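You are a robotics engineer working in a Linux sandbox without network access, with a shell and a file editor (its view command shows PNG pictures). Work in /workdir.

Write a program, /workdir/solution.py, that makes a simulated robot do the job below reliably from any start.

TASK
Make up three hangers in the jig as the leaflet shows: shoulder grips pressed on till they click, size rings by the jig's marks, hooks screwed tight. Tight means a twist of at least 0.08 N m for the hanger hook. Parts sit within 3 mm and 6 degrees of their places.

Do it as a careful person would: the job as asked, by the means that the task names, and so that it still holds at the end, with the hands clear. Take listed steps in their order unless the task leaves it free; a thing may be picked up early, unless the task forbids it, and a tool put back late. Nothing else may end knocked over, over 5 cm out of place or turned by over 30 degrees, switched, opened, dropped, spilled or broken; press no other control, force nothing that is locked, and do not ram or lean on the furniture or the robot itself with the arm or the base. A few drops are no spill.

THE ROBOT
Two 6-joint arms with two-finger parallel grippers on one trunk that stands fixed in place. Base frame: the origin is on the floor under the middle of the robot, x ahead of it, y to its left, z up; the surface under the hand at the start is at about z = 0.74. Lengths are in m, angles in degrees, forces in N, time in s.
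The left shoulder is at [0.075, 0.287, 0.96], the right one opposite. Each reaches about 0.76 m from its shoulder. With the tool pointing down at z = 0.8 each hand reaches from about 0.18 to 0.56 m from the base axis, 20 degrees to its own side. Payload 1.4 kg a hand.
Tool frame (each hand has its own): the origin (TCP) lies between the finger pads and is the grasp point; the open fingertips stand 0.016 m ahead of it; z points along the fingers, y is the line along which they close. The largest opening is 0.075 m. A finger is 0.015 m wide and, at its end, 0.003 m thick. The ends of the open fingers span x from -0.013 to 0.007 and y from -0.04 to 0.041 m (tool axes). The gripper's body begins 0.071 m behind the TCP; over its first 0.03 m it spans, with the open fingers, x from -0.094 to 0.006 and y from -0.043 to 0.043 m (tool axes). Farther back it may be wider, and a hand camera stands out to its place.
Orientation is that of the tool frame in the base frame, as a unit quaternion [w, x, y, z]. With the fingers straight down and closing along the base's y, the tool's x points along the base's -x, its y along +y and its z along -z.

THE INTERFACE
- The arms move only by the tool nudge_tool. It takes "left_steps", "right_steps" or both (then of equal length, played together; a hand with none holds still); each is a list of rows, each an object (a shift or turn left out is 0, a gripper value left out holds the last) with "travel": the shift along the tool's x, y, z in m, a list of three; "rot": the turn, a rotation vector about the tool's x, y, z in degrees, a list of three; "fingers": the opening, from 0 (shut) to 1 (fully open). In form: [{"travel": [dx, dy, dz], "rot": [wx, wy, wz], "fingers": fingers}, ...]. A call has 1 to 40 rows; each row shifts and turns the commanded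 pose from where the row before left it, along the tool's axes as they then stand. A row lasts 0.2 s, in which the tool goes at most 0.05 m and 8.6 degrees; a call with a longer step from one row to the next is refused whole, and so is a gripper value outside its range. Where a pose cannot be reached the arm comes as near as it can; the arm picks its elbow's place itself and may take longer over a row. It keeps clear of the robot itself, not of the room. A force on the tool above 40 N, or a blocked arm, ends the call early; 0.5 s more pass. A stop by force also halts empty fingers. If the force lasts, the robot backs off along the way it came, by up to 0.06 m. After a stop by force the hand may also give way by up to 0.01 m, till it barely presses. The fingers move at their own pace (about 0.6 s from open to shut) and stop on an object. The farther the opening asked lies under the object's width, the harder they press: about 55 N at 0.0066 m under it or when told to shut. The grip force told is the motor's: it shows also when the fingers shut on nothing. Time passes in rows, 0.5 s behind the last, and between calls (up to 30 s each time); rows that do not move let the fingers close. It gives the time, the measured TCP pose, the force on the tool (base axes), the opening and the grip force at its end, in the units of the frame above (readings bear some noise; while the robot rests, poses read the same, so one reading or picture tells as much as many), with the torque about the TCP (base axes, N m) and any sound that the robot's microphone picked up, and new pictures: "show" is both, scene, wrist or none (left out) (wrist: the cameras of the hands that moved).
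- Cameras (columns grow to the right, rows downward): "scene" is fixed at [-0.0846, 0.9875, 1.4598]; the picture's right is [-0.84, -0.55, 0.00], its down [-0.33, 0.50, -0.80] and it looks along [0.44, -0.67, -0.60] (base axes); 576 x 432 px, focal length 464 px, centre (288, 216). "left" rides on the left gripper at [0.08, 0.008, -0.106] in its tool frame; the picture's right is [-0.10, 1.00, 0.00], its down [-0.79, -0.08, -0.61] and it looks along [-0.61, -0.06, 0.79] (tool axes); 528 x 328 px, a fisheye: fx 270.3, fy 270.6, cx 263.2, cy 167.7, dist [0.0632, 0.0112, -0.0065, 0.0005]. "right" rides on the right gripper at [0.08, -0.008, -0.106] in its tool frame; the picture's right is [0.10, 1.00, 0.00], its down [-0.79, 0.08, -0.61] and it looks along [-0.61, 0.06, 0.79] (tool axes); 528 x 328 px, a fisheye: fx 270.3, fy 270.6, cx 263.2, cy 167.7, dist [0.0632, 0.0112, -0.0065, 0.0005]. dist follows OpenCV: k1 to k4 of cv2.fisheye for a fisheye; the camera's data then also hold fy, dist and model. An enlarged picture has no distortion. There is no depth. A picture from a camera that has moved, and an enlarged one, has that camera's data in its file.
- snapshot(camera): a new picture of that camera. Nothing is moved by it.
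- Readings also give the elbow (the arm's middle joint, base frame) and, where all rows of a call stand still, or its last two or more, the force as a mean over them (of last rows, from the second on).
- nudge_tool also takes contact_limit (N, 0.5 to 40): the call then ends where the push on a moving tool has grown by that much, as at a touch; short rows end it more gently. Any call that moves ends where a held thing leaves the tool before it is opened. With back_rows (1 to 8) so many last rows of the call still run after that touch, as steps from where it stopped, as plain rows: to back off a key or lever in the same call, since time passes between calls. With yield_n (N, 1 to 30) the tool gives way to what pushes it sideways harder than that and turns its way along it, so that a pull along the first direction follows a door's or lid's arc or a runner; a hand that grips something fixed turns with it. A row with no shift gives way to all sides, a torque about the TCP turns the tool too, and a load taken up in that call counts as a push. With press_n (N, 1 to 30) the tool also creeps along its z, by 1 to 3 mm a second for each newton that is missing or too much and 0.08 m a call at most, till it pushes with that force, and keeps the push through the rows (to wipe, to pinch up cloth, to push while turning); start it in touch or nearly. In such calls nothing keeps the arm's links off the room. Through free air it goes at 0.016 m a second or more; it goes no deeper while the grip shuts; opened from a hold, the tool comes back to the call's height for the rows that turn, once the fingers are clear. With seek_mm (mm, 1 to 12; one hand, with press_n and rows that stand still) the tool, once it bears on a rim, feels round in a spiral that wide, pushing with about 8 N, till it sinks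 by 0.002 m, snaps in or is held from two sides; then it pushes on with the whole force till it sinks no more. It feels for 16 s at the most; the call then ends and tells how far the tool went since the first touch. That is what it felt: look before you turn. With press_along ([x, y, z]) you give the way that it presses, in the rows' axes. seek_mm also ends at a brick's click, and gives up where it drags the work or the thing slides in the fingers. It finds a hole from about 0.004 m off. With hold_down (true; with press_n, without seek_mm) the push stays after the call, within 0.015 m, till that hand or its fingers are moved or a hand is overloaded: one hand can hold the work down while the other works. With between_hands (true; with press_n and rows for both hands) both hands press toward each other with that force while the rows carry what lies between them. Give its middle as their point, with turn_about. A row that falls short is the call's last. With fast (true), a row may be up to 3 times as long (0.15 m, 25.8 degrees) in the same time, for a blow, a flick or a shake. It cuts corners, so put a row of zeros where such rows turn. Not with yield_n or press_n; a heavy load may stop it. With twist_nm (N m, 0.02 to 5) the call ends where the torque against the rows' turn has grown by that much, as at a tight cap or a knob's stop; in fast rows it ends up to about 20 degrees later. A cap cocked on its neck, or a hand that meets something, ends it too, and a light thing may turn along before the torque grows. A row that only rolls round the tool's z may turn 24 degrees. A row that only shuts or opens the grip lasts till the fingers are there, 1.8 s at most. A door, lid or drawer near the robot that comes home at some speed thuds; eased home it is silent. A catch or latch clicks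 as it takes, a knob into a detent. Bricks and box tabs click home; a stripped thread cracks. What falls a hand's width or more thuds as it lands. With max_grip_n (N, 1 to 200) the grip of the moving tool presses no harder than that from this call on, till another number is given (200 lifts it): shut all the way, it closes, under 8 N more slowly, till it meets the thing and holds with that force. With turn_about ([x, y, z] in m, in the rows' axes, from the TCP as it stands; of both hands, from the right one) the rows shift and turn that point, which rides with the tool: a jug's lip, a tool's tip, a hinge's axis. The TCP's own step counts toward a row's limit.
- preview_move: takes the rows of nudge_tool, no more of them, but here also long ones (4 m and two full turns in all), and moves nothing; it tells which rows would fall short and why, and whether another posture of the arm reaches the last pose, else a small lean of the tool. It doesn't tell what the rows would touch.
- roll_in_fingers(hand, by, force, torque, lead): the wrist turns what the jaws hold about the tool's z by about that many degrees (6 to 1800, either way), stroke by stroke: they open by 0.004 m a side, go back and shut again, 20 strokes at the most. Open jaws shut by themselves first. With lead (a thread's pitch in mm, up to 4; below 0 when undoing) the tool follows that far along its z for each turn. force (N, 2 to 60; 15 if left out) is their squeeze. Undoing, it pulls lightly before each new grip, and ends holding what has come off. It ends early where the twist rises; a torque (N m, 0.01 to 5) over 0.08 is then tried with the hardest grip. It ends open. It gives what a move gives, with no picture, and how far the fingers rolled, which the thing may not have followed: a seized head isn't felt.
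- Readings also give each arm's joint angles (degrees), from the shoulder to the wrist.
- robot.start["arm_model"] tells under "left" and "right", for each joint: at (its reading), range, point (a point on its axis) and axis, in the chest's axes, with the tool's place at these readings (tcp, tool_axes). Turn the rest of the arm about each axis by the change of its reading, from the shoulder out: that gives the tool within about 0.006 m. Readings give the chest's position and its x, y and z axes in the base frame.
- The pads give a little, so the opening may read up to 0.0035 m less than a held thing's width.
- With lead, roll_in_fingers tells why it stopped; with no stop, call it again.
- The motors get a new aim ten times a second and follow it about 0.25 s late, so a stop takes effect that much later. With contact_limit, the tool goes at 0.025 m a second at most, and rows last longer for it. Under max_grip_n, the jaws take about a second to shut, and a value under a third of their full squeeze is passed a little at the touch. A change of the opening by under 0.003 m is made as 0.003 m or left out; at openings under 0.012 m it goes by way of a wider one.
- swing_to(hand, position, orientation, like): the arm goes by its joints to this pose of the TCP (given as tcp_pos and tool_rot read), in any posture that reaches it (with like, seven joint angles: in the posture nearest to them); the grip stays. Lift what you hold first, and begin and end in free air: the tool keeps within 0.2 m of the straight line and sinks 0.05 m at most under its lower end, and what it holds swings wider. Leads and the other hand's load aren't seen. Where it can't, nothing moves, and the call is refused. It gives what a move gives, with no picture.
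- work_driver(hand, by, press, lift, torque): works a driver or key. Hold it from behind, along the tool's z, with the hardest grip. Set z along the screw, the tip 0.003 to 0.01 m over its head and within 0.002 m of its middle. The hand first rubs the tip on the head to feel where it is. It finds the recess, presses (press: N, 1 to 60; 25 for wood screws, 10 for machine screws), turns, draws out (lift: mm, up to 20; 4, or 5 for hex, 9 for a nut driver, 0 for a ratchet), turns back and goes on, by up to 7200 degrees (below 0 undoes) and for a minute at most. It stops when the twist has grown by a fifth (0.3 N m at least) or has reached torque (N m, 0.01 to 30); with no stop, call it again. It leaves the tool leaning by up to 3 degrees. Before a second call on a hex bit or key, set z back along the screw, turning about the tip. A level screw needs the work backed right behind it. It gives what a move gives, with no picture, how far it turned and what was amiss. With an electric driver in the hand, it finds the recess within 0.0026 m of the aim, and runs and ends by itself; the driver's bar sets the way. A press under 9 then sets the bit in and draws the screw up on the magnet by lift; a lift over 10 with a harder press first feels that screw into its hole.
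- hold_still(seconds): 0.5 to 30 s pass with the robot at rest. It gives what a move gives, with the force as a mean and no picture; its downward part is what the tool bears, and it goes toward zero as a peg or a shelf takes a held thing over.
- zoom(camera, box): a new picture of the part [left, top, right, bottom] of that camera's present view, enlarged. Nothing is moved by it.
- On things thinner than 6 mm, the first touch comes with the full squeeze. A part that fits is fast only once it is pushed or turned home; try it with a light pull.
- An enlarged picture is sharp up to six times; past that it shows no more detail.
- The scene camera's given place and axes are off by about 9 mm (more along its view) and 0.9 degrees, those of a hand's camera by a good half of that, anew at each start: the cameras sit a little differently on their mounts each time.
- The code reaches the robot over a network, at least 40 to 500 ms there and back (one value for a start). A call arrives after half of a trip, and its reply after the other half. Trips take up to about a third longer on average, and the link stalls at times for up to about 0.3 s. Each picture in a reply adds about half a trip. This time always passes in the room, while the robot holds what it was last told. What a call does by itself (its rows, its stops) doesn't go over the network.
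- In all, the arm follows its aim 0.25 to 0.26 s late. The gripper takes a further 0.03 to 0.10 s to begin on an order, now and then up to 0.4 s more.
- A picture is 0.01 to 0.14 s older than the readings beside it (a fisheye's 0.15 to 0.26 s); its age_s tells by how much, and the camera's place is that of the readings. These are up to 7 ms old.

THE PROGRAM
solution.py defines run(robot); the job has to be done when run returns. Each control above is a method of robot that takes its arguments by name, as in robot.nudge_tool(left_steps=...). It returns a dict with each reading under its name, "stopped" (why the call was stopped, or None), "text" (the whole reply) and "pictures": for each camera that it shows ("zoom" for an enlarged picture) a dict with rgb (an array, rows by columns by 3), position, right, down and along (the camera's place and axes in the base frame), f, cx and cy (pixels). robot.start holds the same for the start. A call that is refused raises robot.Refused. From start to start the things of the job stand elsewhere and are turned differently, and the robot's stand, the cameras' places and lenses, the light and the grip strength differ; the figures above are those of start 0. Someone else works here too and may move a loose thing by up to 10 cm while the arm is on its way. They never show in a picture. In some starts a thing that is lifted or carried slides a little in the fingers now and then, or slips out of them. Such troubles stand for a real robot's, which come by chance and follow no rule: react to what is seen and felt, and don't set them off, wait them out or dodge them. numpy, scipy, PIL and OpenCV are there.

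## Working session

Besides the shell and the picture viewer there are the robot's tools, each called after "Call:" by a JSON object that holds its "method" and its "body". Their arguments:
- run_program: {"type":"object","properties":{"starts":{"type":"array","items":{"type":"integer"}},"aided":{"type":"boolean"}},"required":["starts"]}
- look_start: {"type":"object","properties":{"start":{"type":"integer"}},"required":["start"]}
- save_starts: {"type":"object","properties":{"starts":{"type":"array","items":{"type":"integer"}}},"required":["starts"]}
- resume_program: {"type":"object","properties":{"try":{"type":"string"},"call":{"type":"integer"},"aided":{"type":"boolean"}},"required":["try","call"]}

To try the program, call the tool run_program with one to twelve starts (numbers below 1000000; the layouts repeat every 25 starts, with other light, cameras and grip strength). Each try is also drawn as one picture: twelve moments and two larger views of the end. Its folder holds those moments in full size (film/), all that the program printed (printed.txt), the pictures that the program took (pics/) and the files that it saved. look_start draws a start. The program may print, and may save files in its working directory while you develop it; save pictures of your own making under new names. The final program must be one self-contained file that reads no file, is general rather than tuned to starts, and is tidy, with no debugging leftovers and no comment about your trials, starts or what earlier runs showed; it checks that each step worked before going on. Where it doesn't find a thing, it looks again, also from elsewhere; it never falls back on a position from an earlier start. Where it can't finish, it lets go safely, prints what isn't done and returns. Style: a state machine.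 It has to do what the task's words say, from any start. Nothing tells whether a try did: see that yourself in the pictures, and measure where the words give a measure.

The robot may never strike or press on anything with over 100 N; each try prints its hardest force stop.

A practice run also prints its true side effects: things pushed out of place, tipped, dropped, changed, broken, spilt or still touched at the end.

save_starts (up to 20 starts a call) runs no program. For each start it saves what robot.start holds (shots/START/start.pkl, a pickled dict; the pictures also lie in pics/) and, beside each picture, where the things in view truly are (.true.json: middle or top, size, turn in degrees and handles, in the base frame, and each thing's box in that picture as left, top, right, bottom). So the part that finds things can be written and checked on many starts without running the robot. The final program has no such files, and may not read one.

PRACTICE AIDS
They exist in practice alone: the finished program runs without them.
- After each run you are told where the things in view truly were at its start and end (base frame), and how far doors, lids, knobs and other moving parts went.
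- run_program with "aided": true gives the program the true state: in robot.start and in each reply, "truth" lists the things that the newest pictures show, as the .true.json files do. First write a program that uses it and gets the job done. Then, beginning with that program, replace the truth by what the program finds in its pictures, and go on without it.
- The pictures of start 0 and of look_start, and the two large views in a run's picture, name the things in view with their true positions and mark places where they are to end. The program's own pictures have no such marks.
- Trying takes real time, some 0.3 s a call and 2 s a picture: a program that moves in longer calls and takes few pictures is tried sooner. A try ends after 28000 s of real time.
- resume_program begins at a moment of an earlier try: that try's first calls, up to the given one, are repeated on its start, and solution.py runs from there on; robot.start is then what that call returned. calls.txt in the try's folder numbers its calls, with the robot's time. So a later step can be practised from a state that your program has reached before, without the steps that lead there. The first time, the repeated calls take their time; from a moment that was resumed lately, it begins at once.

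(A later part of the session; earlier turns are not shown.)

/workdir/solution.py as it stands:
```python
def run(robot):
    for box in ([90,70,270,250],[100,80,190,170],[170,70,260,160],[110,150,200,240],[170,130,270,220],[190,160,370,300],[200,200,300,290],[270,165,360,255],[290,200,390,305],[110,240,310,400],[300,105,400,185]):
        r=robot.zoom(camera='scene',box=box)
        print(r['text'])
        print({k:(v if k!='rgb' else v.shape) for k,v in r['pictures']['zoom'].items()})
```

View /workdir/m.png

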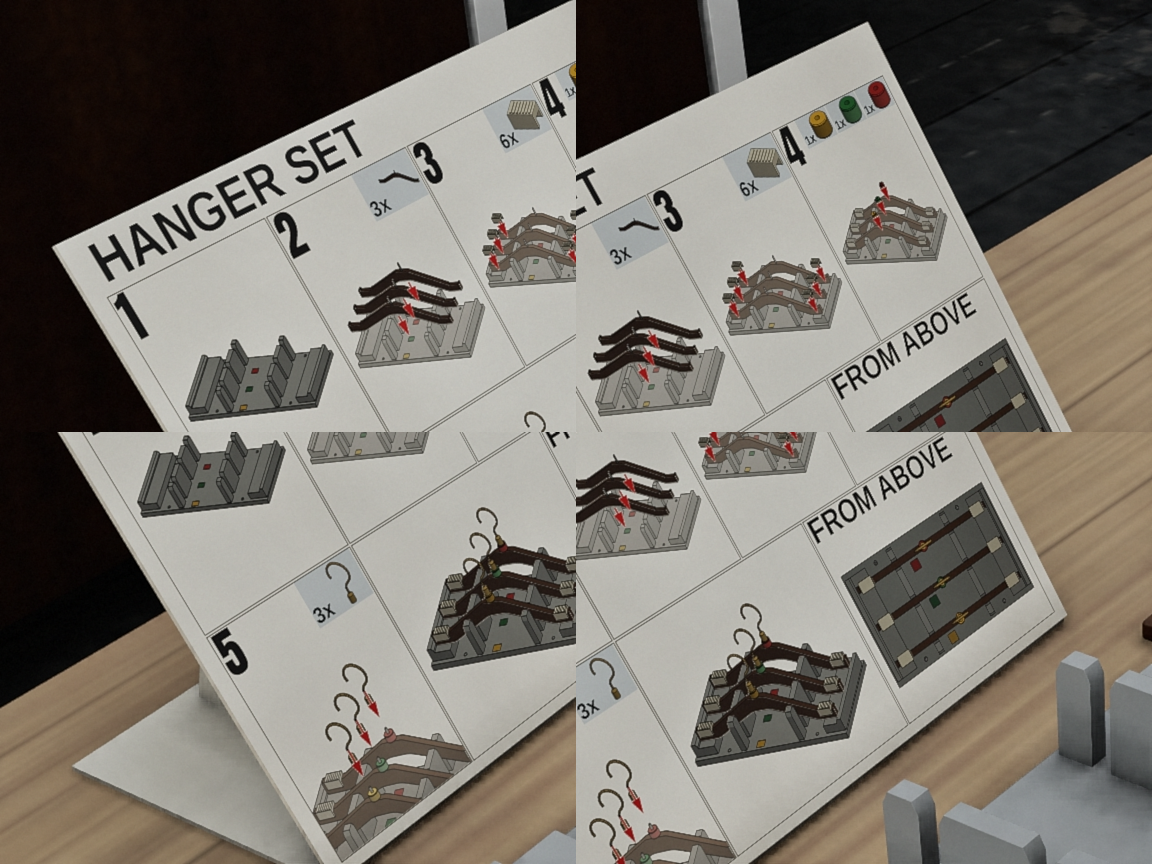

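View /workdir/m2.png

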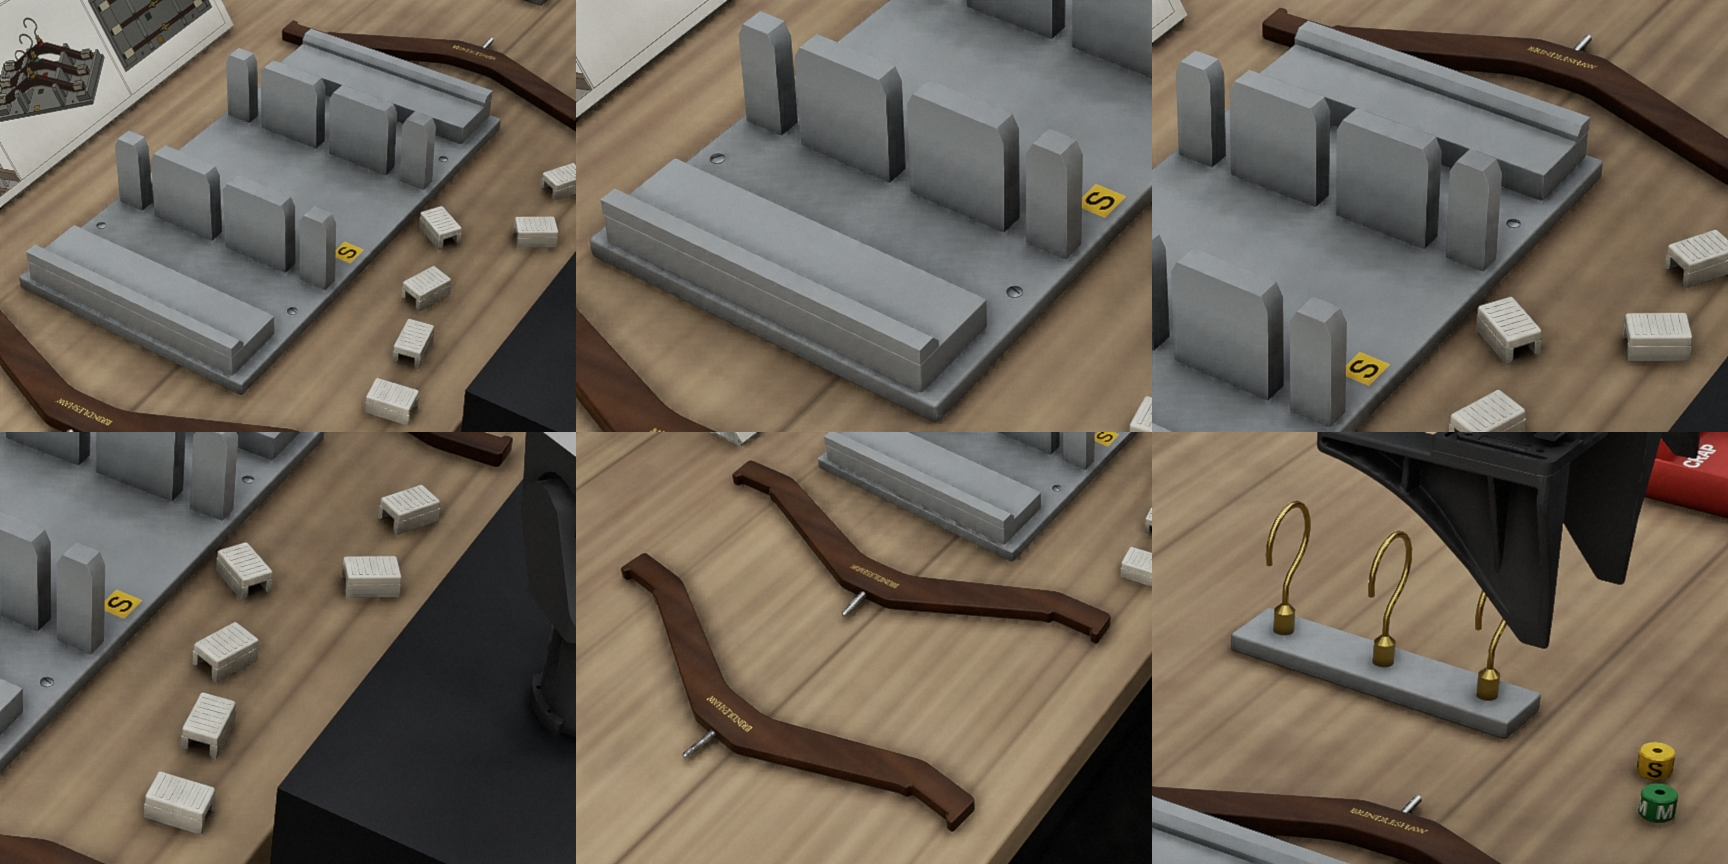

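View /workdir/runs/002_start0/film.png

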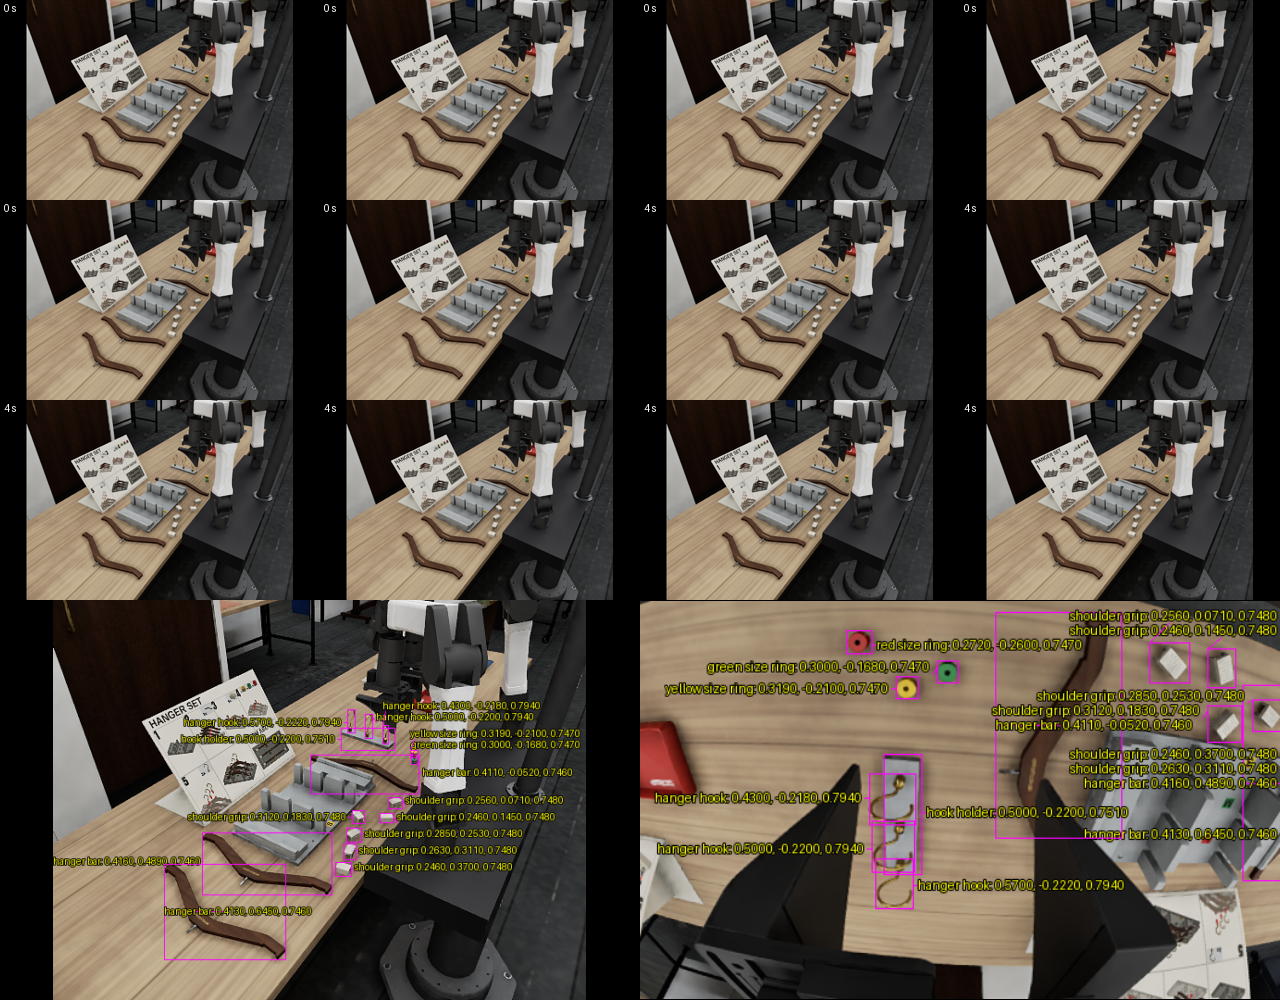

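```bash
cd /workdir; cat > tab.py <<'E'
import json,glob,pickle
for i in range(12):
    th={}
    for f in glob.glob(f'shots/{i}/pics/*.true.json'):
        for t in json.load(open(f))['things']:
            th[(t['name'],tuple(t['centre']))]=t
    d=pickle.load(open(f'shots/{i}/start.pkl','rb'))
    print(i,'L',d['left_tcp_pos'],'R',d['right_tcp_pos'],'chest',d['chest position'],d['chest axes'][0],'cam',d['pictures']['scene']['position'],d['pictures']['scene']['f'],d['pictures']['left']['f'])
    s=''
    for k in sorted(th):
        t=th[k]
        if t['name'] in('hanger bar','hook holder') or i<0: s+=f" {t['name'][-6:]}{t['centre'][:2]}{t['yaw']:.0f}/{t['tilt']}"
    print('   ',s)
    print('    ',set(k[0] for k in th)-{'hanger bar','hook holder','shoulder grip','hanger hook','red size ring','green size ring','yellow size ring'}, set((t['name'][-4:],tuple(t['size'])) for t in th.values()) if i<2 else '')
    print('    grips',[(*t['centre'][:2],t['yaw']) for t in th.values() if 'grip' in t['name']])
    print('    rings',[(*t['centre'][:3],) for t in th.values() if 'ring' in t['name']],'hooks',[(*t['centre'][:2],t['yaw']) for t in th.values() if 'hanger hook' in t['name']])
E
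python3 tab.py
```

```text
0 L [0.2541, 0.0934, 1.0091] R [0.2965, -0.1521, 0.9864] chest [0.0001, 0.0, 0.96] [1.0, -0.0004, 0.0] cam [-0.0846  0.9875  1.4598] 463.7 270.3
     er bar[0.411, -0.052]3/90 er bar[0.413, 0.645]174/90 er bar[0.416, 0.489]-177/90 holder[0.5, -0.22]-92/0
     set() {(' bar', (0.36, 0.012, 0.099)), ('ring', (0.02, 0.019, 0.014)), ('hook', (0.049, 0.012, 0.084)), ('grip', (0.032, 0.021, 0.016)), ('lder', (0.044, 0.19, 0.022))}
    grips [(0.246, 0.37, -170.0), (0.263, 0.311, 101.0), (0.285, 0.253, -109.0), (0.246, 0.145, -146.0), (0.312, 0.183, 148.0), (0.256, 0.071, -119.0)]
    rings [(0.272, -0.26, 0.747), (0.3, -0.168, 0.747), (0.319, -0.21, 0.747)] hooks [(0.57, -0.222, -92.0), (0.5, -0.22, -92.0), (0.43, -0.218, -92.0)]
1 L [0.2934, 0.4065, 0.9847] R [0.3089, -0.2441, 0.9861] chest [-0.0001, -0.0001, 0.9601] [1.0, -0.0004, 0.0] cam [ 0.1025 -0.47    1.7468] 449.9 270.3
     er bar[0.573, -0.203]-1/90 er bar[0.578, 0.48]179/90 er bar[0.6, 0.349]-178/90 holder[0.578, -0.312]-91/0
     set() {(' bar', (0.36, 0.012, 0.099)), ('ring', (0.02, 0.019, 0.014)), ('hook', (0.049, 0.012, 0.084)), ('grip', (0.032, 0.021, 0.016)), ('lder', (0.044, 0.19, 0.022))}
    grips [(0.385, 0.252, -84.0), (0.436, 0.238, 166.0), (0.443, 0.091, -126.0), (0.376, 0.093, -49.0), (0.406, 0.028, 171.0), (0.397, -0.022, 70.0)]
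    rings [(0.446, -0.389, 0.747), (0.392, -0.306, 0.747), (0.512, -0.426, 0.747)] hooks [(0.648, -0.313, -91.0), (0.578, -0.312, -91.0), (0.508, -0.312, -91.0)]
2 L [0.298, 0.1509, 0.9861] R [0.263, -0.0634, 0.9866] chest [0.0001, -0.0001, 0.9598] [1.0, -0.0004, 0.0] cam [-0.0176  1.0931  1.4722] 470.6 270.3
     er bar[0.463, 0.593]-178/90 er bar[0.473, 0.044]-11/90 er bar[0.483, 0.743]178/90 holder[0.627, -0.083]-86/0
     set() 
    grips [(0.35, 0.441, 58.0), (0.328, 0.377, 156.0), (0.287, 0.262, -64.0), (0.299, 0.325, 1.0), (0.364, 0.311, 178.0), (0.325, 0.176, -104.0)]
    rings [(0.456, -0.207, 0.747), (0.31, -0.137, 0.747), (0.331, -0.063, 0.747)] hooks [(0.696, -0.079, -86.0), (0.627, -0.083, -86.0), (0.557, -0.088, -86.0)]
3 L [0.264, 0.0763, 0.9862] R [0.2928, -0.1581, 0.9864] chest [0.0, 0.0, 0.96] [1.0, -0.0004, 0.0] cam [ 0.1416 -0.3779  1.7877] 383.7 270.3
     er bar[0.418, 0.49]180/90 er bar[0.42, -0.065]-2/90 er bar[0.436, 0.64]-175/90 holder[0.491, -0.236]-59/0
     set() 
    grips [(0.291, 0.334, -32.0), (0.232, 0.361, 133.0), (0.268, 0.27, -132.0), (0.219, 0.219, -158.0), (0.262, 0.116, -118.0), (0.275, 0.022, 176.0)]
    rings [(0.32, -0.209, 0.747), (0.258, -0.267, 0.747), (0.323, -0.285, 0.747)] hooks [(0.551, -0.2, -59.0), (0.491, -0.236, -59.0), (0.431, -0.272, -59.0)]
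4 L [0.2506, 0.1027, 1.0215] R [0.2904, -0.1624, 1.0064] chest [0.0, -0.0, 0.96] [1.0, -0.0004, 0.0] cam [0.0052 0.9756 1.501 ] 432.1 270.3
     er bar[0.425, 0.504]180/90 er bar[0.428, 0.632]174/90 er bar[0.434, -0.102]4/90 holder[0.5, -0.215]-88/0
     set() 
    grips [(0.262, 0.408, -65.0), (0.256, 0.353, 132.0), (0.267, 0.255, -61.0), (0.245, 0.188, -110.0), (0.294, 0.166, 108.0), (0.295, -0.003, 132.0)]
    rings [(0.27, -0.212, 0.747), (0.298, -0.275, 0.747), (0.338, -0.213, 0.747)] hooks [(0.57, -0.212, -88.0), (0.5, -0.215, -88.0), (0.43, -0.218, -88.0)]
5 L [0.3139, 0.1138, 0.987] R [0.288, -0.1682, 0.9864] chest [-0.0001, 0.0, 0.96] [1.0, -0.0004, 0.0] cam [-0.1044  1.5615  2.007 ] 593.5 270.3
     er bar[0.516, -0.088]2/90 er bar[0.525, 0.504]180/90 er bar[0.555, 0.649]-168/90 holder[0.62, -0.19]-87/0
     set() 
    grips [(0.389, 0.298, 141.0), (0.406, 0.396, 169.0), (0.34, 0.367, -114.0), (0.362, 0.196, 20.0), (0.397, 0.141, 129.0), (0.33, 0.088, 88.0)]
    rings [(0.476, -0.183, 0.747), (0.415, -0.252, 0.747), (0.371, -0.173, 0.747)] hooks [(0.689, -0.187, -87.0), (0.62, -0.19, -87.0), (0.55, -0.193, -87.0)]
6 L [0.2992, 0.1422, 1.0265] R [0.2615, -0.4631, 1.0215] chest [0.0, 0.0001, 0.96] [1.0, -0.0004, 0.0] cam [-0.0113  0.8562  1.6315] 431.4 270.3
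     er bar[0.475, 0.504]180/90 er bar[0.496, 0.642]-175/90 er bar[0.568, -0.094]4/90
     {'scrap tray'} 
    grips [(0.352, 0.363, 21.0), (0.353, 0.246, -110.0), (0.303, 0.245, -119.0), (0.303, 0.169, -8.0), (0.356, 0.123, 176.0), (0.34, -0.008, 138.0)]
    rings [(0.424, -0.312, 0.747), (0.349, -0.099, 0.747), (0.349, -0.186, 0.747)] hooks [(0.625, -0.216, -95.0), (0.555, -0.21, -95.0), (0.486, -0.203, -95.0)]
7 L [0.2808, 0.2766, 1.0197] R [0.2989, -0.3959, 0.9831] chest [0.0, -0.0, 0.96] [1.0, -0.0004, 0.0] cam [ 0.0714 -0.4941  1.7665] 470.3 270.3
     er bar[0.416, 0.092]1/90 er bar[0.425, 0.654]180/90 er bar[0.437, 0.78]-179/90
     {'scrap tray'} 
    grips [(0.271, 0.477, -1.0), (0.268, 0.542, 107.0), (0.295, 0.323, -152.0), (0.229, 0.402, 126.0), (0.291, 0.39, -139.0), (0.281, 0.249, -81.0)]
    rings [(0.313, -0.017, 0.747), (0.318, -0.103, 0.747), (0.388, -0.08, 0.747)] hooks [(0.604, -0.016, -90.0), (0.534, -0.016, -90.0), (0.464, -0.015, -90.0)]
8 L [0.277, 0.1867, 1.0126] R [0.2823, -0.4267, 0.9833] chest [-0.0, -0.0, 0.96] [1.0, -0.0004, 0.0] cam [ 0.1069 -0.4564  1.8584] 535.1 270.3
     er bar[0.407, 0.599]179/90 er bar[0.427, 0.001]2/90 er bar[0.525, 0.738]-178/90
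     {'scrap tray'} 
    grips [(0.262, 0.5, 55.0), (0.258, 0.393, -146.0), (0.258, 0.319, 76.0), (0.312, 0.321, 103.0), (0.272, 0.221, -61.0), (0.253, 0.11, 81.0)]
    rings [(0.41, -0.143, 0.747), (0.287, -0.092, 0.747), (0.468, -0.201, 0.747)] hooks [(0.666, -0.119, -95.0), (0.596, -0.113, -95.0), (0.527, -0.106, -95.0)]
9 L [0.2807, 0.4304, 0.9843] R [0.3515, -0.23, 0.9866] chest [0.0001, 0.0001, 0.96] [1.0, -0.0004, 0.0] cam [-0.1195  1.1705  1.5952] 593.5 270.3
     er bar[0.557, 0.44]178/90 er bar[0.573, -0.11]0/90 er bar[0.595, 0.58]178/90 holder[0.566, -0.244]-88/0
     set() 
    grips [(0.442, 0.282, 28.0), (0.395, 0.197, -147.0), (0.469, 0.204, 70.0), (0.442, 0.114, 35.0), (0.397, 0.062, 11.0), (0.432, 0.0, 172.0)]
    rings [(0.392, -0.223, 0.747), (0.459, -0.339, 0.747), (0.559, -0.188, 0.747)] hooks [(0.636, -0.241, -88.0), (0.566, -0.244, -88.0), (0.496, -0.246, -88.0)]
10 L [0.3135, 0.1083, 0.987] R [0.2851, -0.1724, 0.9857] chest [-0.0001, 0.0001, 0.9599] [1.0, -0.0004, 0.0] cam [-0.0324  0.9826  1.5024] 481.6 270.3
     er bar[0.47, -0.068]-1/90 er bar[0.488, 0.65]-179/90 er bar[0.51, 0.496]-179/90 holder[0.594, -0.202]-61/0
     set() 
    grips [(0.337, 0.379, -36.0), (0.34, 0.328, -84.0), (0.293, 0.224, 87.0), (0.351, 0.271, 113.0), (0.35, 0.133, -117.0), (0.305, 0.047, -111.0)]
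    rings [(0.352, -0.194, 0.747), (0.312, -0.338, 0.747), (0.423, -0.221, 0.747)] hooks [(0.655, -0.169, -61.0), (0.594, -0.203, -61.0), (0.533, -0.236, -61.0)]
11 L [0.3112, 0.1167, 0.9867] R [0.2612, -0.4683, 0.9839] chest [-0.0001, 0.0, 0.96] [1.0, -0.0004, 0.0] cam [-0.0461  0.9412  1.5336] 473.3 270.3
     er bar[0.462, -0.048]1/90 er bar[0.512, 0.651]174/90 er bar[0.52, 0.502]-180/90
     {'scrap tray'} 
    grips [(0.309, 0.349, -80.0), (0.357, 0.293, 19.0), (0.313, 0.209, -12.0), (0.368, 0.191, -135.0), (0.366, 0.106, 0.0), (0.3, 0.055, -164.0)]
    rings [(0.376, -0.139, 0.747), (0.371, -0.188, 0.747), (0.456, -0.196, 0.747)] hooks [(0.715, -0.17, -70.0), (0.65, -0.195, -70.0), (0.584, -0.219, -70.0)]
```

```bash
cd /workdir; mkdir -p dev
cat > dev/base0.py <<'E'
import numpy as np, cv2, pickle, time
from scipy.spatial.transform import Rotation as Rot
def qR(q): return Rot.from_quat([q[1],q[2],q[3],q[0]]).as_matrix()
def Rq(R):
    x,y,z,w=Rot.from_matrix(R).as_quat(); return [float(w),float(x),float(y),float(z)]
def rz(a): return Rot.from_euler('z',a,degrees=True).as_matrix()
def ry(a): return Rot.from_euler('y',a,degrees=True).as_matrix()
def rx(a): return Rot.from_euler('x',a,degrees=True).as_matrix()
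DOWN=np.diag([-1.,1,-1])
def ori(yaw=0,tilt=0): return rz(yaw)@ry(-tilt)@DOWN
LOG=[]
class Arm:
    def __init__(s,robot,side):
        s.r=robot; s.side=side; s.last=robot.start
        s.p=np.array(robot.start[side+'_tcp_pos']); s.R=qR(robot.start[side+'_tool_rot'])
    def pos(s): return np.array(s.last[s.side+'_tcp_pos'])
    def rot(s): return qR(s.last[s.side+'_tool_rot'])
    def rows(s,p,R,step=0.04,ang=7,n=1):
        w=Rot.from_matrix(s.R.T@R).as_rotvec(); d=np.array(p)-s.p
        n=max(n,int(np.ceil(np.linalg.norm(d)/step)),int(np.ceil(np.degrees(np.linalg.norm(w))/ang)))
        out=[]
        for i in range(n):
            Ri=s.R@Rot.from_rotvec(w*i/n).as_matrix()
            out.append({'travel':(Ri.T@d/n).tolist(),'rot':np.degrees(w/n).tolist()})
        s.p=np.array(p,float); s.R=R
        return out
    def call(s,rows,**k):
        s.last=s.r.nudge_tool(**{s.side+'_steps':rows},**k); s.show(); return s.last
    def show(s):
        r=s.last; h=s.side
        e=np.degrees(Rot.from_matrix(s.rot()@s.R.T).as_rotvec())
        print(h,'t',r['clock'],'pos',r[h+'_tcp_pos'],'err',np.round((s.pos()-s.p)*1000,1),np.round(e,1),'F',r[h+'_force'],r[h+'_ft_torque'],'gap',r[h+'_finger_gap'],r[h+'_grasp_force'],'q',r[h+'_joint angles'],r['stopped'] or '',{k:v for k,v in r.items() if 'sound' in k or 'heard' in k} or '')
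    def move(s,p,R=None,step=0.04,ang=7,n=1,**k):
        return s.call(s.rows(p,s.R if R is None else R,step,ang,n)+[{}],**k)
    def swing(s,p,R,**k):
        s.last=s.r.swing_to(hand=s.side,position=list(map(float,p)),orientation=Rq(R),**k); s.p=np.array(p,float); s.R=R; s.show(); return s.last
    def fingers(s,f,**k): return s.call([{'fingers':f}],**k)
    def snap(s):
        r=s.r.snapshot(camera=s.side); LOG.append((r,s.last)); return r
    def zoom(s,box):
        r=s.r.zoom(camera=s.side,box=box); LOG.append((r,s.last)); return r
def dump(name='log.pkl'): pickle.dump(LOG,open(name,'wb'))
E
cat dev/base0.py > solution.py; cat >> solution.py <<'E'
def run(robot):
    import os; print(os.getcwd(), os.listdir('.'), os.cpu_count())
    L=Arm(robot,'left'); R=Arm(robot,'right')
    t=time.time()
    r=L.move([0.33,0.2,1.0],ori(0,0)); print(r['text']); print(r.keys())
    r=L.snap(); print(r['text'], r.keys())
    L.zoom([132,0,396,164])
    L.move([0.36,0.22,0.95],ori(0,-15)); L.snap(); L.zoom([132,40,396,204])
    L.move([0.36,0.34,0.90],ori(0,-10)); L.snap(); L.zoom([132,40,396,204])
    L.move([0.36,0.10,0.90],ori(0,-10)); L.snap(); L.zoom([132,40,396,204])
    L.move([0.42,0.10,0.95],ori(-80,0)); L.snap(); L.zoom([132,40,396,204])
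    L.move([0.42,0.36,0.95],ori(-80,0)); L.snap(); L.zoom([132,40,396,204])
    L.move([0.42,0.55,0.95],ori(0,-20)); L.snap(); L.zoom([132,40,396,204])
    L.fingers(0); L.snap(); L.zoom([200,100,332,182])
    L.fingers(1)
    R.move([0.38,-0.22,0.87],ori(0,15)); R.snap(); R.zoom([132,40,396,204])
    R.move([0.30,-0.20,0.82],ori(0,0)); R.snap(); R.zoom([132,0,396,164])
    for b in ([0,0,576,432],[300,0,500,150]): robot.zoom(camera='scene',box=b)
    print(time.time()-t)
    dump()
E
```

```text
(no output)
```

Call:
{"method": "run_program", "body": {"starts": [0], "aided": true}}

```text
start 0: the program ran to its end; ended at 30 s after 33 calls; force stops 0; side effects: none; picture: runs/003_start0/film.png
truly, at the start (base frame, m): hanger bar middle [0.416, 0.489, 0.746], turned -177.0 degrees; red size ring middle [0.272, -0.26, 0.747], turned -74.0 degrees; hanger bar middle [0.413, 0.645, 0.746], turned 174.0 degrees; green size ring middle [0.3, -0.168, 0.747], turned 92.0 degrees; hanger bar middle [0.411, -0.052, 0.746], turned 3.0 degrees; yellow size ring middle [0.319, -0.21, 0.747], turned -114.0 degrees; hanger hook middle [0.57, -0.222, 0.794], turned -92.0 degrees; shoulder grip middle [0.246, 0.37, 0.748], turned -170.0 degrees; shoulder grip middle [0.263, 0.311, 0.748], turned 101.0 degrees; hanger hook middle [0.5, -0.22, 0.794], turned -92.0 degrees; shoulder grip middle [0.285, 0.253, 0.748], turned -109.0 degrees; shoulder grip middle [0.246, 0.145, 0.748], turned -146.0 degrees; hanger hook middle [0.43, -0.218, 0.794], turned -92.0 degrees; shoulder grip middle [0.312, 0.183, 0.748], turned 148.0 degrees; shoulder grip middle [0.256, 0.071, 0.748], turned -119.0 degrees; hook holder middle [0.5, -0.22, 0.751], turned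 -92.0 degrees
truly, at the end (base frame, m): hanger bar middle [0.416, 0.489, 0.746], turned -177.0 degrees; red size ring middle [0.272, -0.26, 0.747], turned -74.0 degrees; hanger bar middle [0.413, 0.645, 0.746], turned 174.0 degrees; green size ring middle [0.3, -0.168, 0.747], turned 92.0 degrees; hanger bar middle [0.411, -0.052, 0.746], turned 3.0 degrees; yellow size ring middle [0.319, -0.21, 0.747], turned -114.0 degrees; hanger hook middle [0.57, -0.222, 0.794], turned -92.0 degrees; shoulder grip middle [0.246, 0.37, 0.748], turned -170.0 degrees; shoulder grip middle [0.263, 0.311, 0.748], turned 101.0 degrees; hanger hook middle [0.5, -0.22, 0.794], turned -92.0 degrees; shoulder grip middle [0.285, 0.253, 0.748], turned -109.0 degrees; shoulder grip middle [0.246, 0.145, 0.748], turned -146.0 degrees; hanger hook middle [0.43, -0.218, 0.794], turned -92.0 degrees; shoulder grip middle [0.312, 0.183, 0.748], turned 148.0 degrees; shoulder grip middle [0.256, 0.071, 0.748], turned -119.0 degrees; hook holder middle [0.5, -0.22, 0.751], turned -92.0 degrees
8, -0.269, 1.22]
left joints allow a turn about the tool's z of: [140.0, -100.0]
chest position: [0.0001, 0.0, 0.96]
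chest axes: [[1.0, 0.0, 0.0], [0.0, 1.0, 0.0], [0.0, 0.0, 1.0]]
dict_keys(['stopped', 'text', 'clock', 'left_tcp_pos', 'left_tool_rot', 'left_force', 'left_ft_torque', 'left_finger_gap', 'left_grasp_force', 'left_joint angles', 'left_elbow', 'right_tcp_pos', 'right_tool_rot', 'right_force', 'right_ft_torque', 'right_finger_gap', 'right_grasp_force', 'right_joint angles', 'right_elbow', "left joints allow a turn about the tool's z of", 'chest position', 'chest axes', 'truth', 'pictures'])
taken dict_keys(['stopped', 'text', 'taken', 'truth', 'pictures'])
left t 4.0 pos [0.3599, 0.22, 0.9492] err [-0.1  0.  -0.8] [ 0.5 -1.4  0.1] F [-3.2, 0.3, -1.4] [0.04, -0.09, 0.03] gap 0.075 0.0 q [12.0, 30.9, 0.0, 76.0, 86.5, 87.6, 11.8]  
left t 6.6 pos [0.3582, 0.338, 0.8948] err [-1.8 -2.  -5.2] [-0.4  1.4  1. ] F [4.4, 0.8, 0.5] [-0.03, 0.01, 0.04] gap 0.075 0.0 q [-6.2, 29.1, 0.0, 90.5, 71.8, 90.7, -5.1]  
left t 9.5 pos [0.3607, 0.1, 0.9036] err [0.7 0.  3.6] [-0.2 -1.2 -0.9] F [-4.2, 1.5, -1.0] [-0.02, -0.04, -0.03] gap 0.075 0.0 q [28.5, 37.6, 0.0, 74.1, 76.1, 85.8, 27.3]  
left t 13.7 pos [0.416, 0.1019, 0.937] err [ -4.    1.9 -13. ] [0.8 2.2 1. ] F [2.2, -1.1, -0.2] [-0.02, 0.03, 0.05] gap 0.075 0.0 q [33.3, 41.5, 0.0, 58.0, 82.7, 89.4, -45.7]  
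left t 16.8 pos [0.4182, 0.3603, 0.9434] err [-1.8  0.3 -6.6] [0.1 1.2 0.9] F [3.7, 0.4, 0.5] [0.01, 0.02, 0.05] gap 0.075 0.0 q [-2.6, 22.4, 0.0, 86.1, 72.7, 90.2, -81.8]  
left t 19.7 pos [0.4237, 0.449, 0.9511] err [   3.7 -101.     1.1] [ -6.7 -11.1 -43.6] F [-5.6, -1.3, -1.9] [0.0, -0.15, -0.01] gap 0.075 0.0 q [-14.6, 38.5, 0.0, 61.4, 85.8, 95.3, -58.5]  
left t 21.9 pos [0.4235, 0.4493, 0.9514] err [   3.5 -100.7    1.4] [ -6.5 -11.2 -43.1] F [-3.8, -0.7, -0.6] [-0.01, -0.11, 0.01] gap 0.0 37.8 q [-14.6, 38.5, 0.0, 61.4, 85.8, 95.4, -57.9]  
left t 24.5 pos [0.4241, 0.449, 0.9516] err [   4.1 -101.     1.6] [ -6.4 -11.3 -43.2] F [1.1, 1.0, 0.1] [0.02, 0.02, -0.02] gap 0.0747 0.0 q [-14.6, 38.5, 0.0, 61.3, 85.8, 95.4, -58.0]  
right t 26.2 pos [0.3804, -0.2183, 0.8765] err [0.4 1.7 6.5] [ 0.5  0.1 -0.5] F [0.0, 0.4, 1.7] [0.01, 0.06, -0.04] gap 0.075 0.0 q [14.1, 12.8, 0.0, 113.6, 39.0, 93.2, 14.1]  
right t 28.5 pos [0.3048, -0.2008, 0.8252] err [ 4.8 -0.8  5.2] [-0.1 -1.4  0.2] F [0.8, -0.7, 1.1] [-0.01, -0.02, 0.03] gap 0.075 0.1 q [19.3, 16.5, 0.0, 122.8, 39.4, 90.5, 19.0]  
18.75133728981018
```

```bash
cd /workdir; ls runs/003_start0 runs/003_start0/pics | tr '\n' ' '; cat runs/003_start0/printed.txt; cat runs/003_start0/calls.txt | head -8
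```

```text
runs/003_start0: calls.txt film film.png log.pkl pics printed.txt solution.py  runs/003_start0/pics: 000_left.json 000_left.png 000_right.json 000_right.png 000_scene.json 000_scene.png 002_left.json 002_left.png 003_zoom.json 003_zoom.png 005_left.json 005_left.png 006_zoom.json 006_zoom.png 009_left.json 009_left.png 010_zoom.json 010_zoom.png 012_left.json 012_left.png 013_zoom.json 013_zoom.png 016_left.json 016_left.png 017_zoom.json 017_zoom.png 019_left.json 019_left.png 020_zoom.json 020_zoom.png 023_left.json 023_left.png 024_zoom.json 024_zoom.png 026_left.json 026_left.png 027_zoom.json 027_zoom.png 031_right.json 031_right.png 032_zoom.json 032_zoom.png 034_right.json 034_right.png 035_zoom.json 035_zoom.png 036_zoom.json 036_zoom.png 037_zoom.json 037_zoom.png /workdir/runs/003_start0 ['.link', 'solution.py', 'printed.txt', 'pics'] 2
left t 1.7 pos [0.3245, 0.2001, 1.0017] err [-5.5  0.1  1.7] [0.  0.6 0.7] F [-3.0, 1.1, -0.5] [-0.01, 0.02, 0.05] gap 0.075 0.0 q [17.8, 12.0, 0.0, 86.4, 82.0, 89.9, 18.5]  
clock: 1.7
left_tcp_pos: [0.3245, 0.2001, 1.0017]
left_tool_rot: [-0.005, -0.006, 1.0, 0.0]
left_force: [-3.0, 1.1, -0.5]
left_ft_torque: [-0.01, 0.02, 0.05]
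left_finger_gap: 0.075
left_grasp_force: 0.0
left_joint angles: [17.8, 12.0, 0.0, 86.4, 82.0, 89.9, 18.5]
left_elbow: [0.1312, 0.2768, 1.218]
right_tcp_pos: [0.2966, -0.1519, 0.9864]
right_tool_rot: [0.0, -0.007, 1.0, -0.001]
right_force: [-0.7, -0.7, 0.2]
right_ft_torque: [0.02, 0.03, 0.01]
right_finger_gap: 0.075
right_grasp_force: 0.0
right_joint angles: [28.0, 10.0, 0.0, 92.3, 77.8, 90.1, 27.2]
right_elbow: [0.118, -0.269, 1.22]
left joints allow a turn about the tool's z of: [140.0, -100.0]
chest position: [0.0001, 0.0, 0.96]
chest axes: [[1.0, 0.0, 0.0], [0.0, 1.0, 0.0], [0.0, 0.0, 1.0]]
dict_keys(['stopped', 'text', 'clock', 'left_tcp_pos', 'left_tool_rot', 'left_force', 'left_ft_torque', 'left_finger_gap', 'left_grasp_force', 'left_joint angles', 'left_elbow', 'right_tcp_pos', 'right_tool_rot', 'right_force', 'right_ft_torque', 'right_finger_gap', 'right_grasp_force', 'right_joint angles', 'right_elbow', "left joints allow a turn about the tool's z of", 'chest position', 'chest axes', 'truth', 'pictures'])
taken dict_keys(['stopped', 'text', 'taken', 'truth', 'pictures'])
left t 4.0 pos [0.3599, 0.22, 0.9492] err [-0.1  0.  -0.8] [ 0.5 -1.4  0.1] F [-3.2, 0.3, -1.4] [0.04, -0.09, 0.03] gap 0.075 0.0 q [12.0, 30.9, 0.0, 76.0, 86.5, 87.6, 11.8]  
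left t 6.6 pos [0.3582, 0.338, 0.8948] err [-1.8 -2.  -5.2] [-0.4  1.4  1. ] F [4.4, 0.8, 0.5] [-0.03, 0.01, 0.04] gap 0.075 0.0 q [-6.2, 29.1, 0.0, 90.5, 71.8, 90.7, -5.1]  
left t 9.5 pos [0.3607, 0.1, 0.9036] err [0.7 0.  3.6] [-0.2 -1.2 -0.9] F [-4.2, 1.5, -1.0] [-0.02, -0.04, -0.03] gap 0.075 0.0 q [28.5, 37.6, 0.0, 74.1, 76.1, 85.8, 27.3]  
left t 13.7 pos [0.416, 0.1019, 0.937] err [ -4.    1.9 -13. ] [0.8 2.2 1. ] F [2.2, -1.1, -0.2] [-0.02, 0.03, 0.05] gap 0.075 0.0 q [33.3, 41.5, 0.0, 58.0, 82.7, 89.4, -45.7]  
left t 16.8 pos [0.4182, 0.3603, 0.9434] err [-1.8  0.3 -6.6] [0.1 1.2 0.9] F [3.7, 0.4, 0.5] [0.01, 0.02, 0.05] gap 0.075 0.0 q [-2.6, 22.4, 0.0, 86.1, 72.7, 90.2, -81.8]  
left t 19.7 pos [0.4237, 0.449, 0.9511] err [   3.7 -101.     1.1] [ -6.7 -11.1 -43.6] F [-5.6, -1.3, -1.9] [0.0, -0.15, -0.01] gap 0.075 0.0 q [-14.6, 38.5, 0.0, 61.4, 85.8, 95.3, -58.5]  
left t 21.9 pos [0.4235, 0.4493, 0.9514] err [   3.5 -100.7    1.4] [ -6.5 -11.2 -43.1] F [-3.8, -0.7, -0.6] [-0.01, -0.11, 0.01] gap 0.0 37.8 q [-14.6, 38.5, 0.0, 61.4, 85.8, 95.4, -57.9]  
left t 24.5 pos [0.4241, 0.449, 0.9516] err [   4.1 -101.     1.6] [ -6.4 -11.3 -43.2] F [1.1, 1.0, 0.1] [0.02, 0.02, -0.02] gap 0.0747 0.0 q [-14.6, 38.5, 0.0, 61.3, 85.8, 95.4, -58.0]  
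right t 26.2 pos [0.3804, -0.2183, 0.8765] err [0.4 1.7 6.5] [ 0.5  0.1 -0.5] F [0.0, 0.4, 1.7] [0.01, 0.06, -0.04] gap 0.075 0.0 q [14.1, 12.8, 0.0, 113.6, 39.0, 93.2, 14.1]  
right t 28.5 pos [0.3048, -0.2008, 0.8252] err [ 4.8 -0.8  5.2] [-0.1 -1.4  0.2] F [0.8, -0.7, 1.1] [-0.01, -0.02, 0.03] gap 0.075 0.1 q [19.3, 16.5, 0.0, 122.8, 39.4, 90.5, 19.0]  
18.75133728981018
1 1.7 s nudge_tool
2 1.9 s snapshot
3 2.3 s zoom
4 4.0 s nudge_tool
5 4.3 s snapshot
6 4.7 s zoom
7 6.6 s nudge_tool
8 6.8 s snapshot
```

```bash
cd /workdir; cat > dev/mont.py <<'E'
import cv2,sys,glob,numpy as np
def mont(ims,cols,out='/workdir/m.png',scale=1):
    h=max(i.shape[0] for i in ims); w=max(i.shape[1] for i in ims)
    rows=(len(ims)+cols-1)//cols
    M=np.zeros((rows*h,cols*w,3),np.uint8)
    for k,i in enumerate(ims): M[k//cols*h:k//cols*h+i.shape[0],k%cols*w:k%cols*w+i.shape[1]]=i
    if scale!=1: M=cv2.resize(M,None,fx=scale,fy=scale,interpolation=cv2.INTER_AREA if scale<1 else cv2.INTER_CUBIC)
    cv2.imwrite(out,M)
if __name__=='__main__':
    run=glob.glob(f'/workdir/runs/{int(sys.argv[1]):03d}_*')[0]; cols=int(sys.argv[2]); ims=[]
    for a in sys.argv[3:]:
        for f in sorted(glob.glob(f'{run}/pics/{int(a):03d}_*.png')):
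            im=cv2.imread(f); cv2.putText(im,a,(4,16),0,0.55,(0,255,255),2); ims.append(im)
    mont(ims,cols)
E
python3 dev/mont.py 3 3 2 5 9 3 6 10 12 16 19 13 17 20; cp m.png m2.png; python3 dev/mont.py 3 3 23 26 27 31 32 35 24 37
```

```text
(no output)
```

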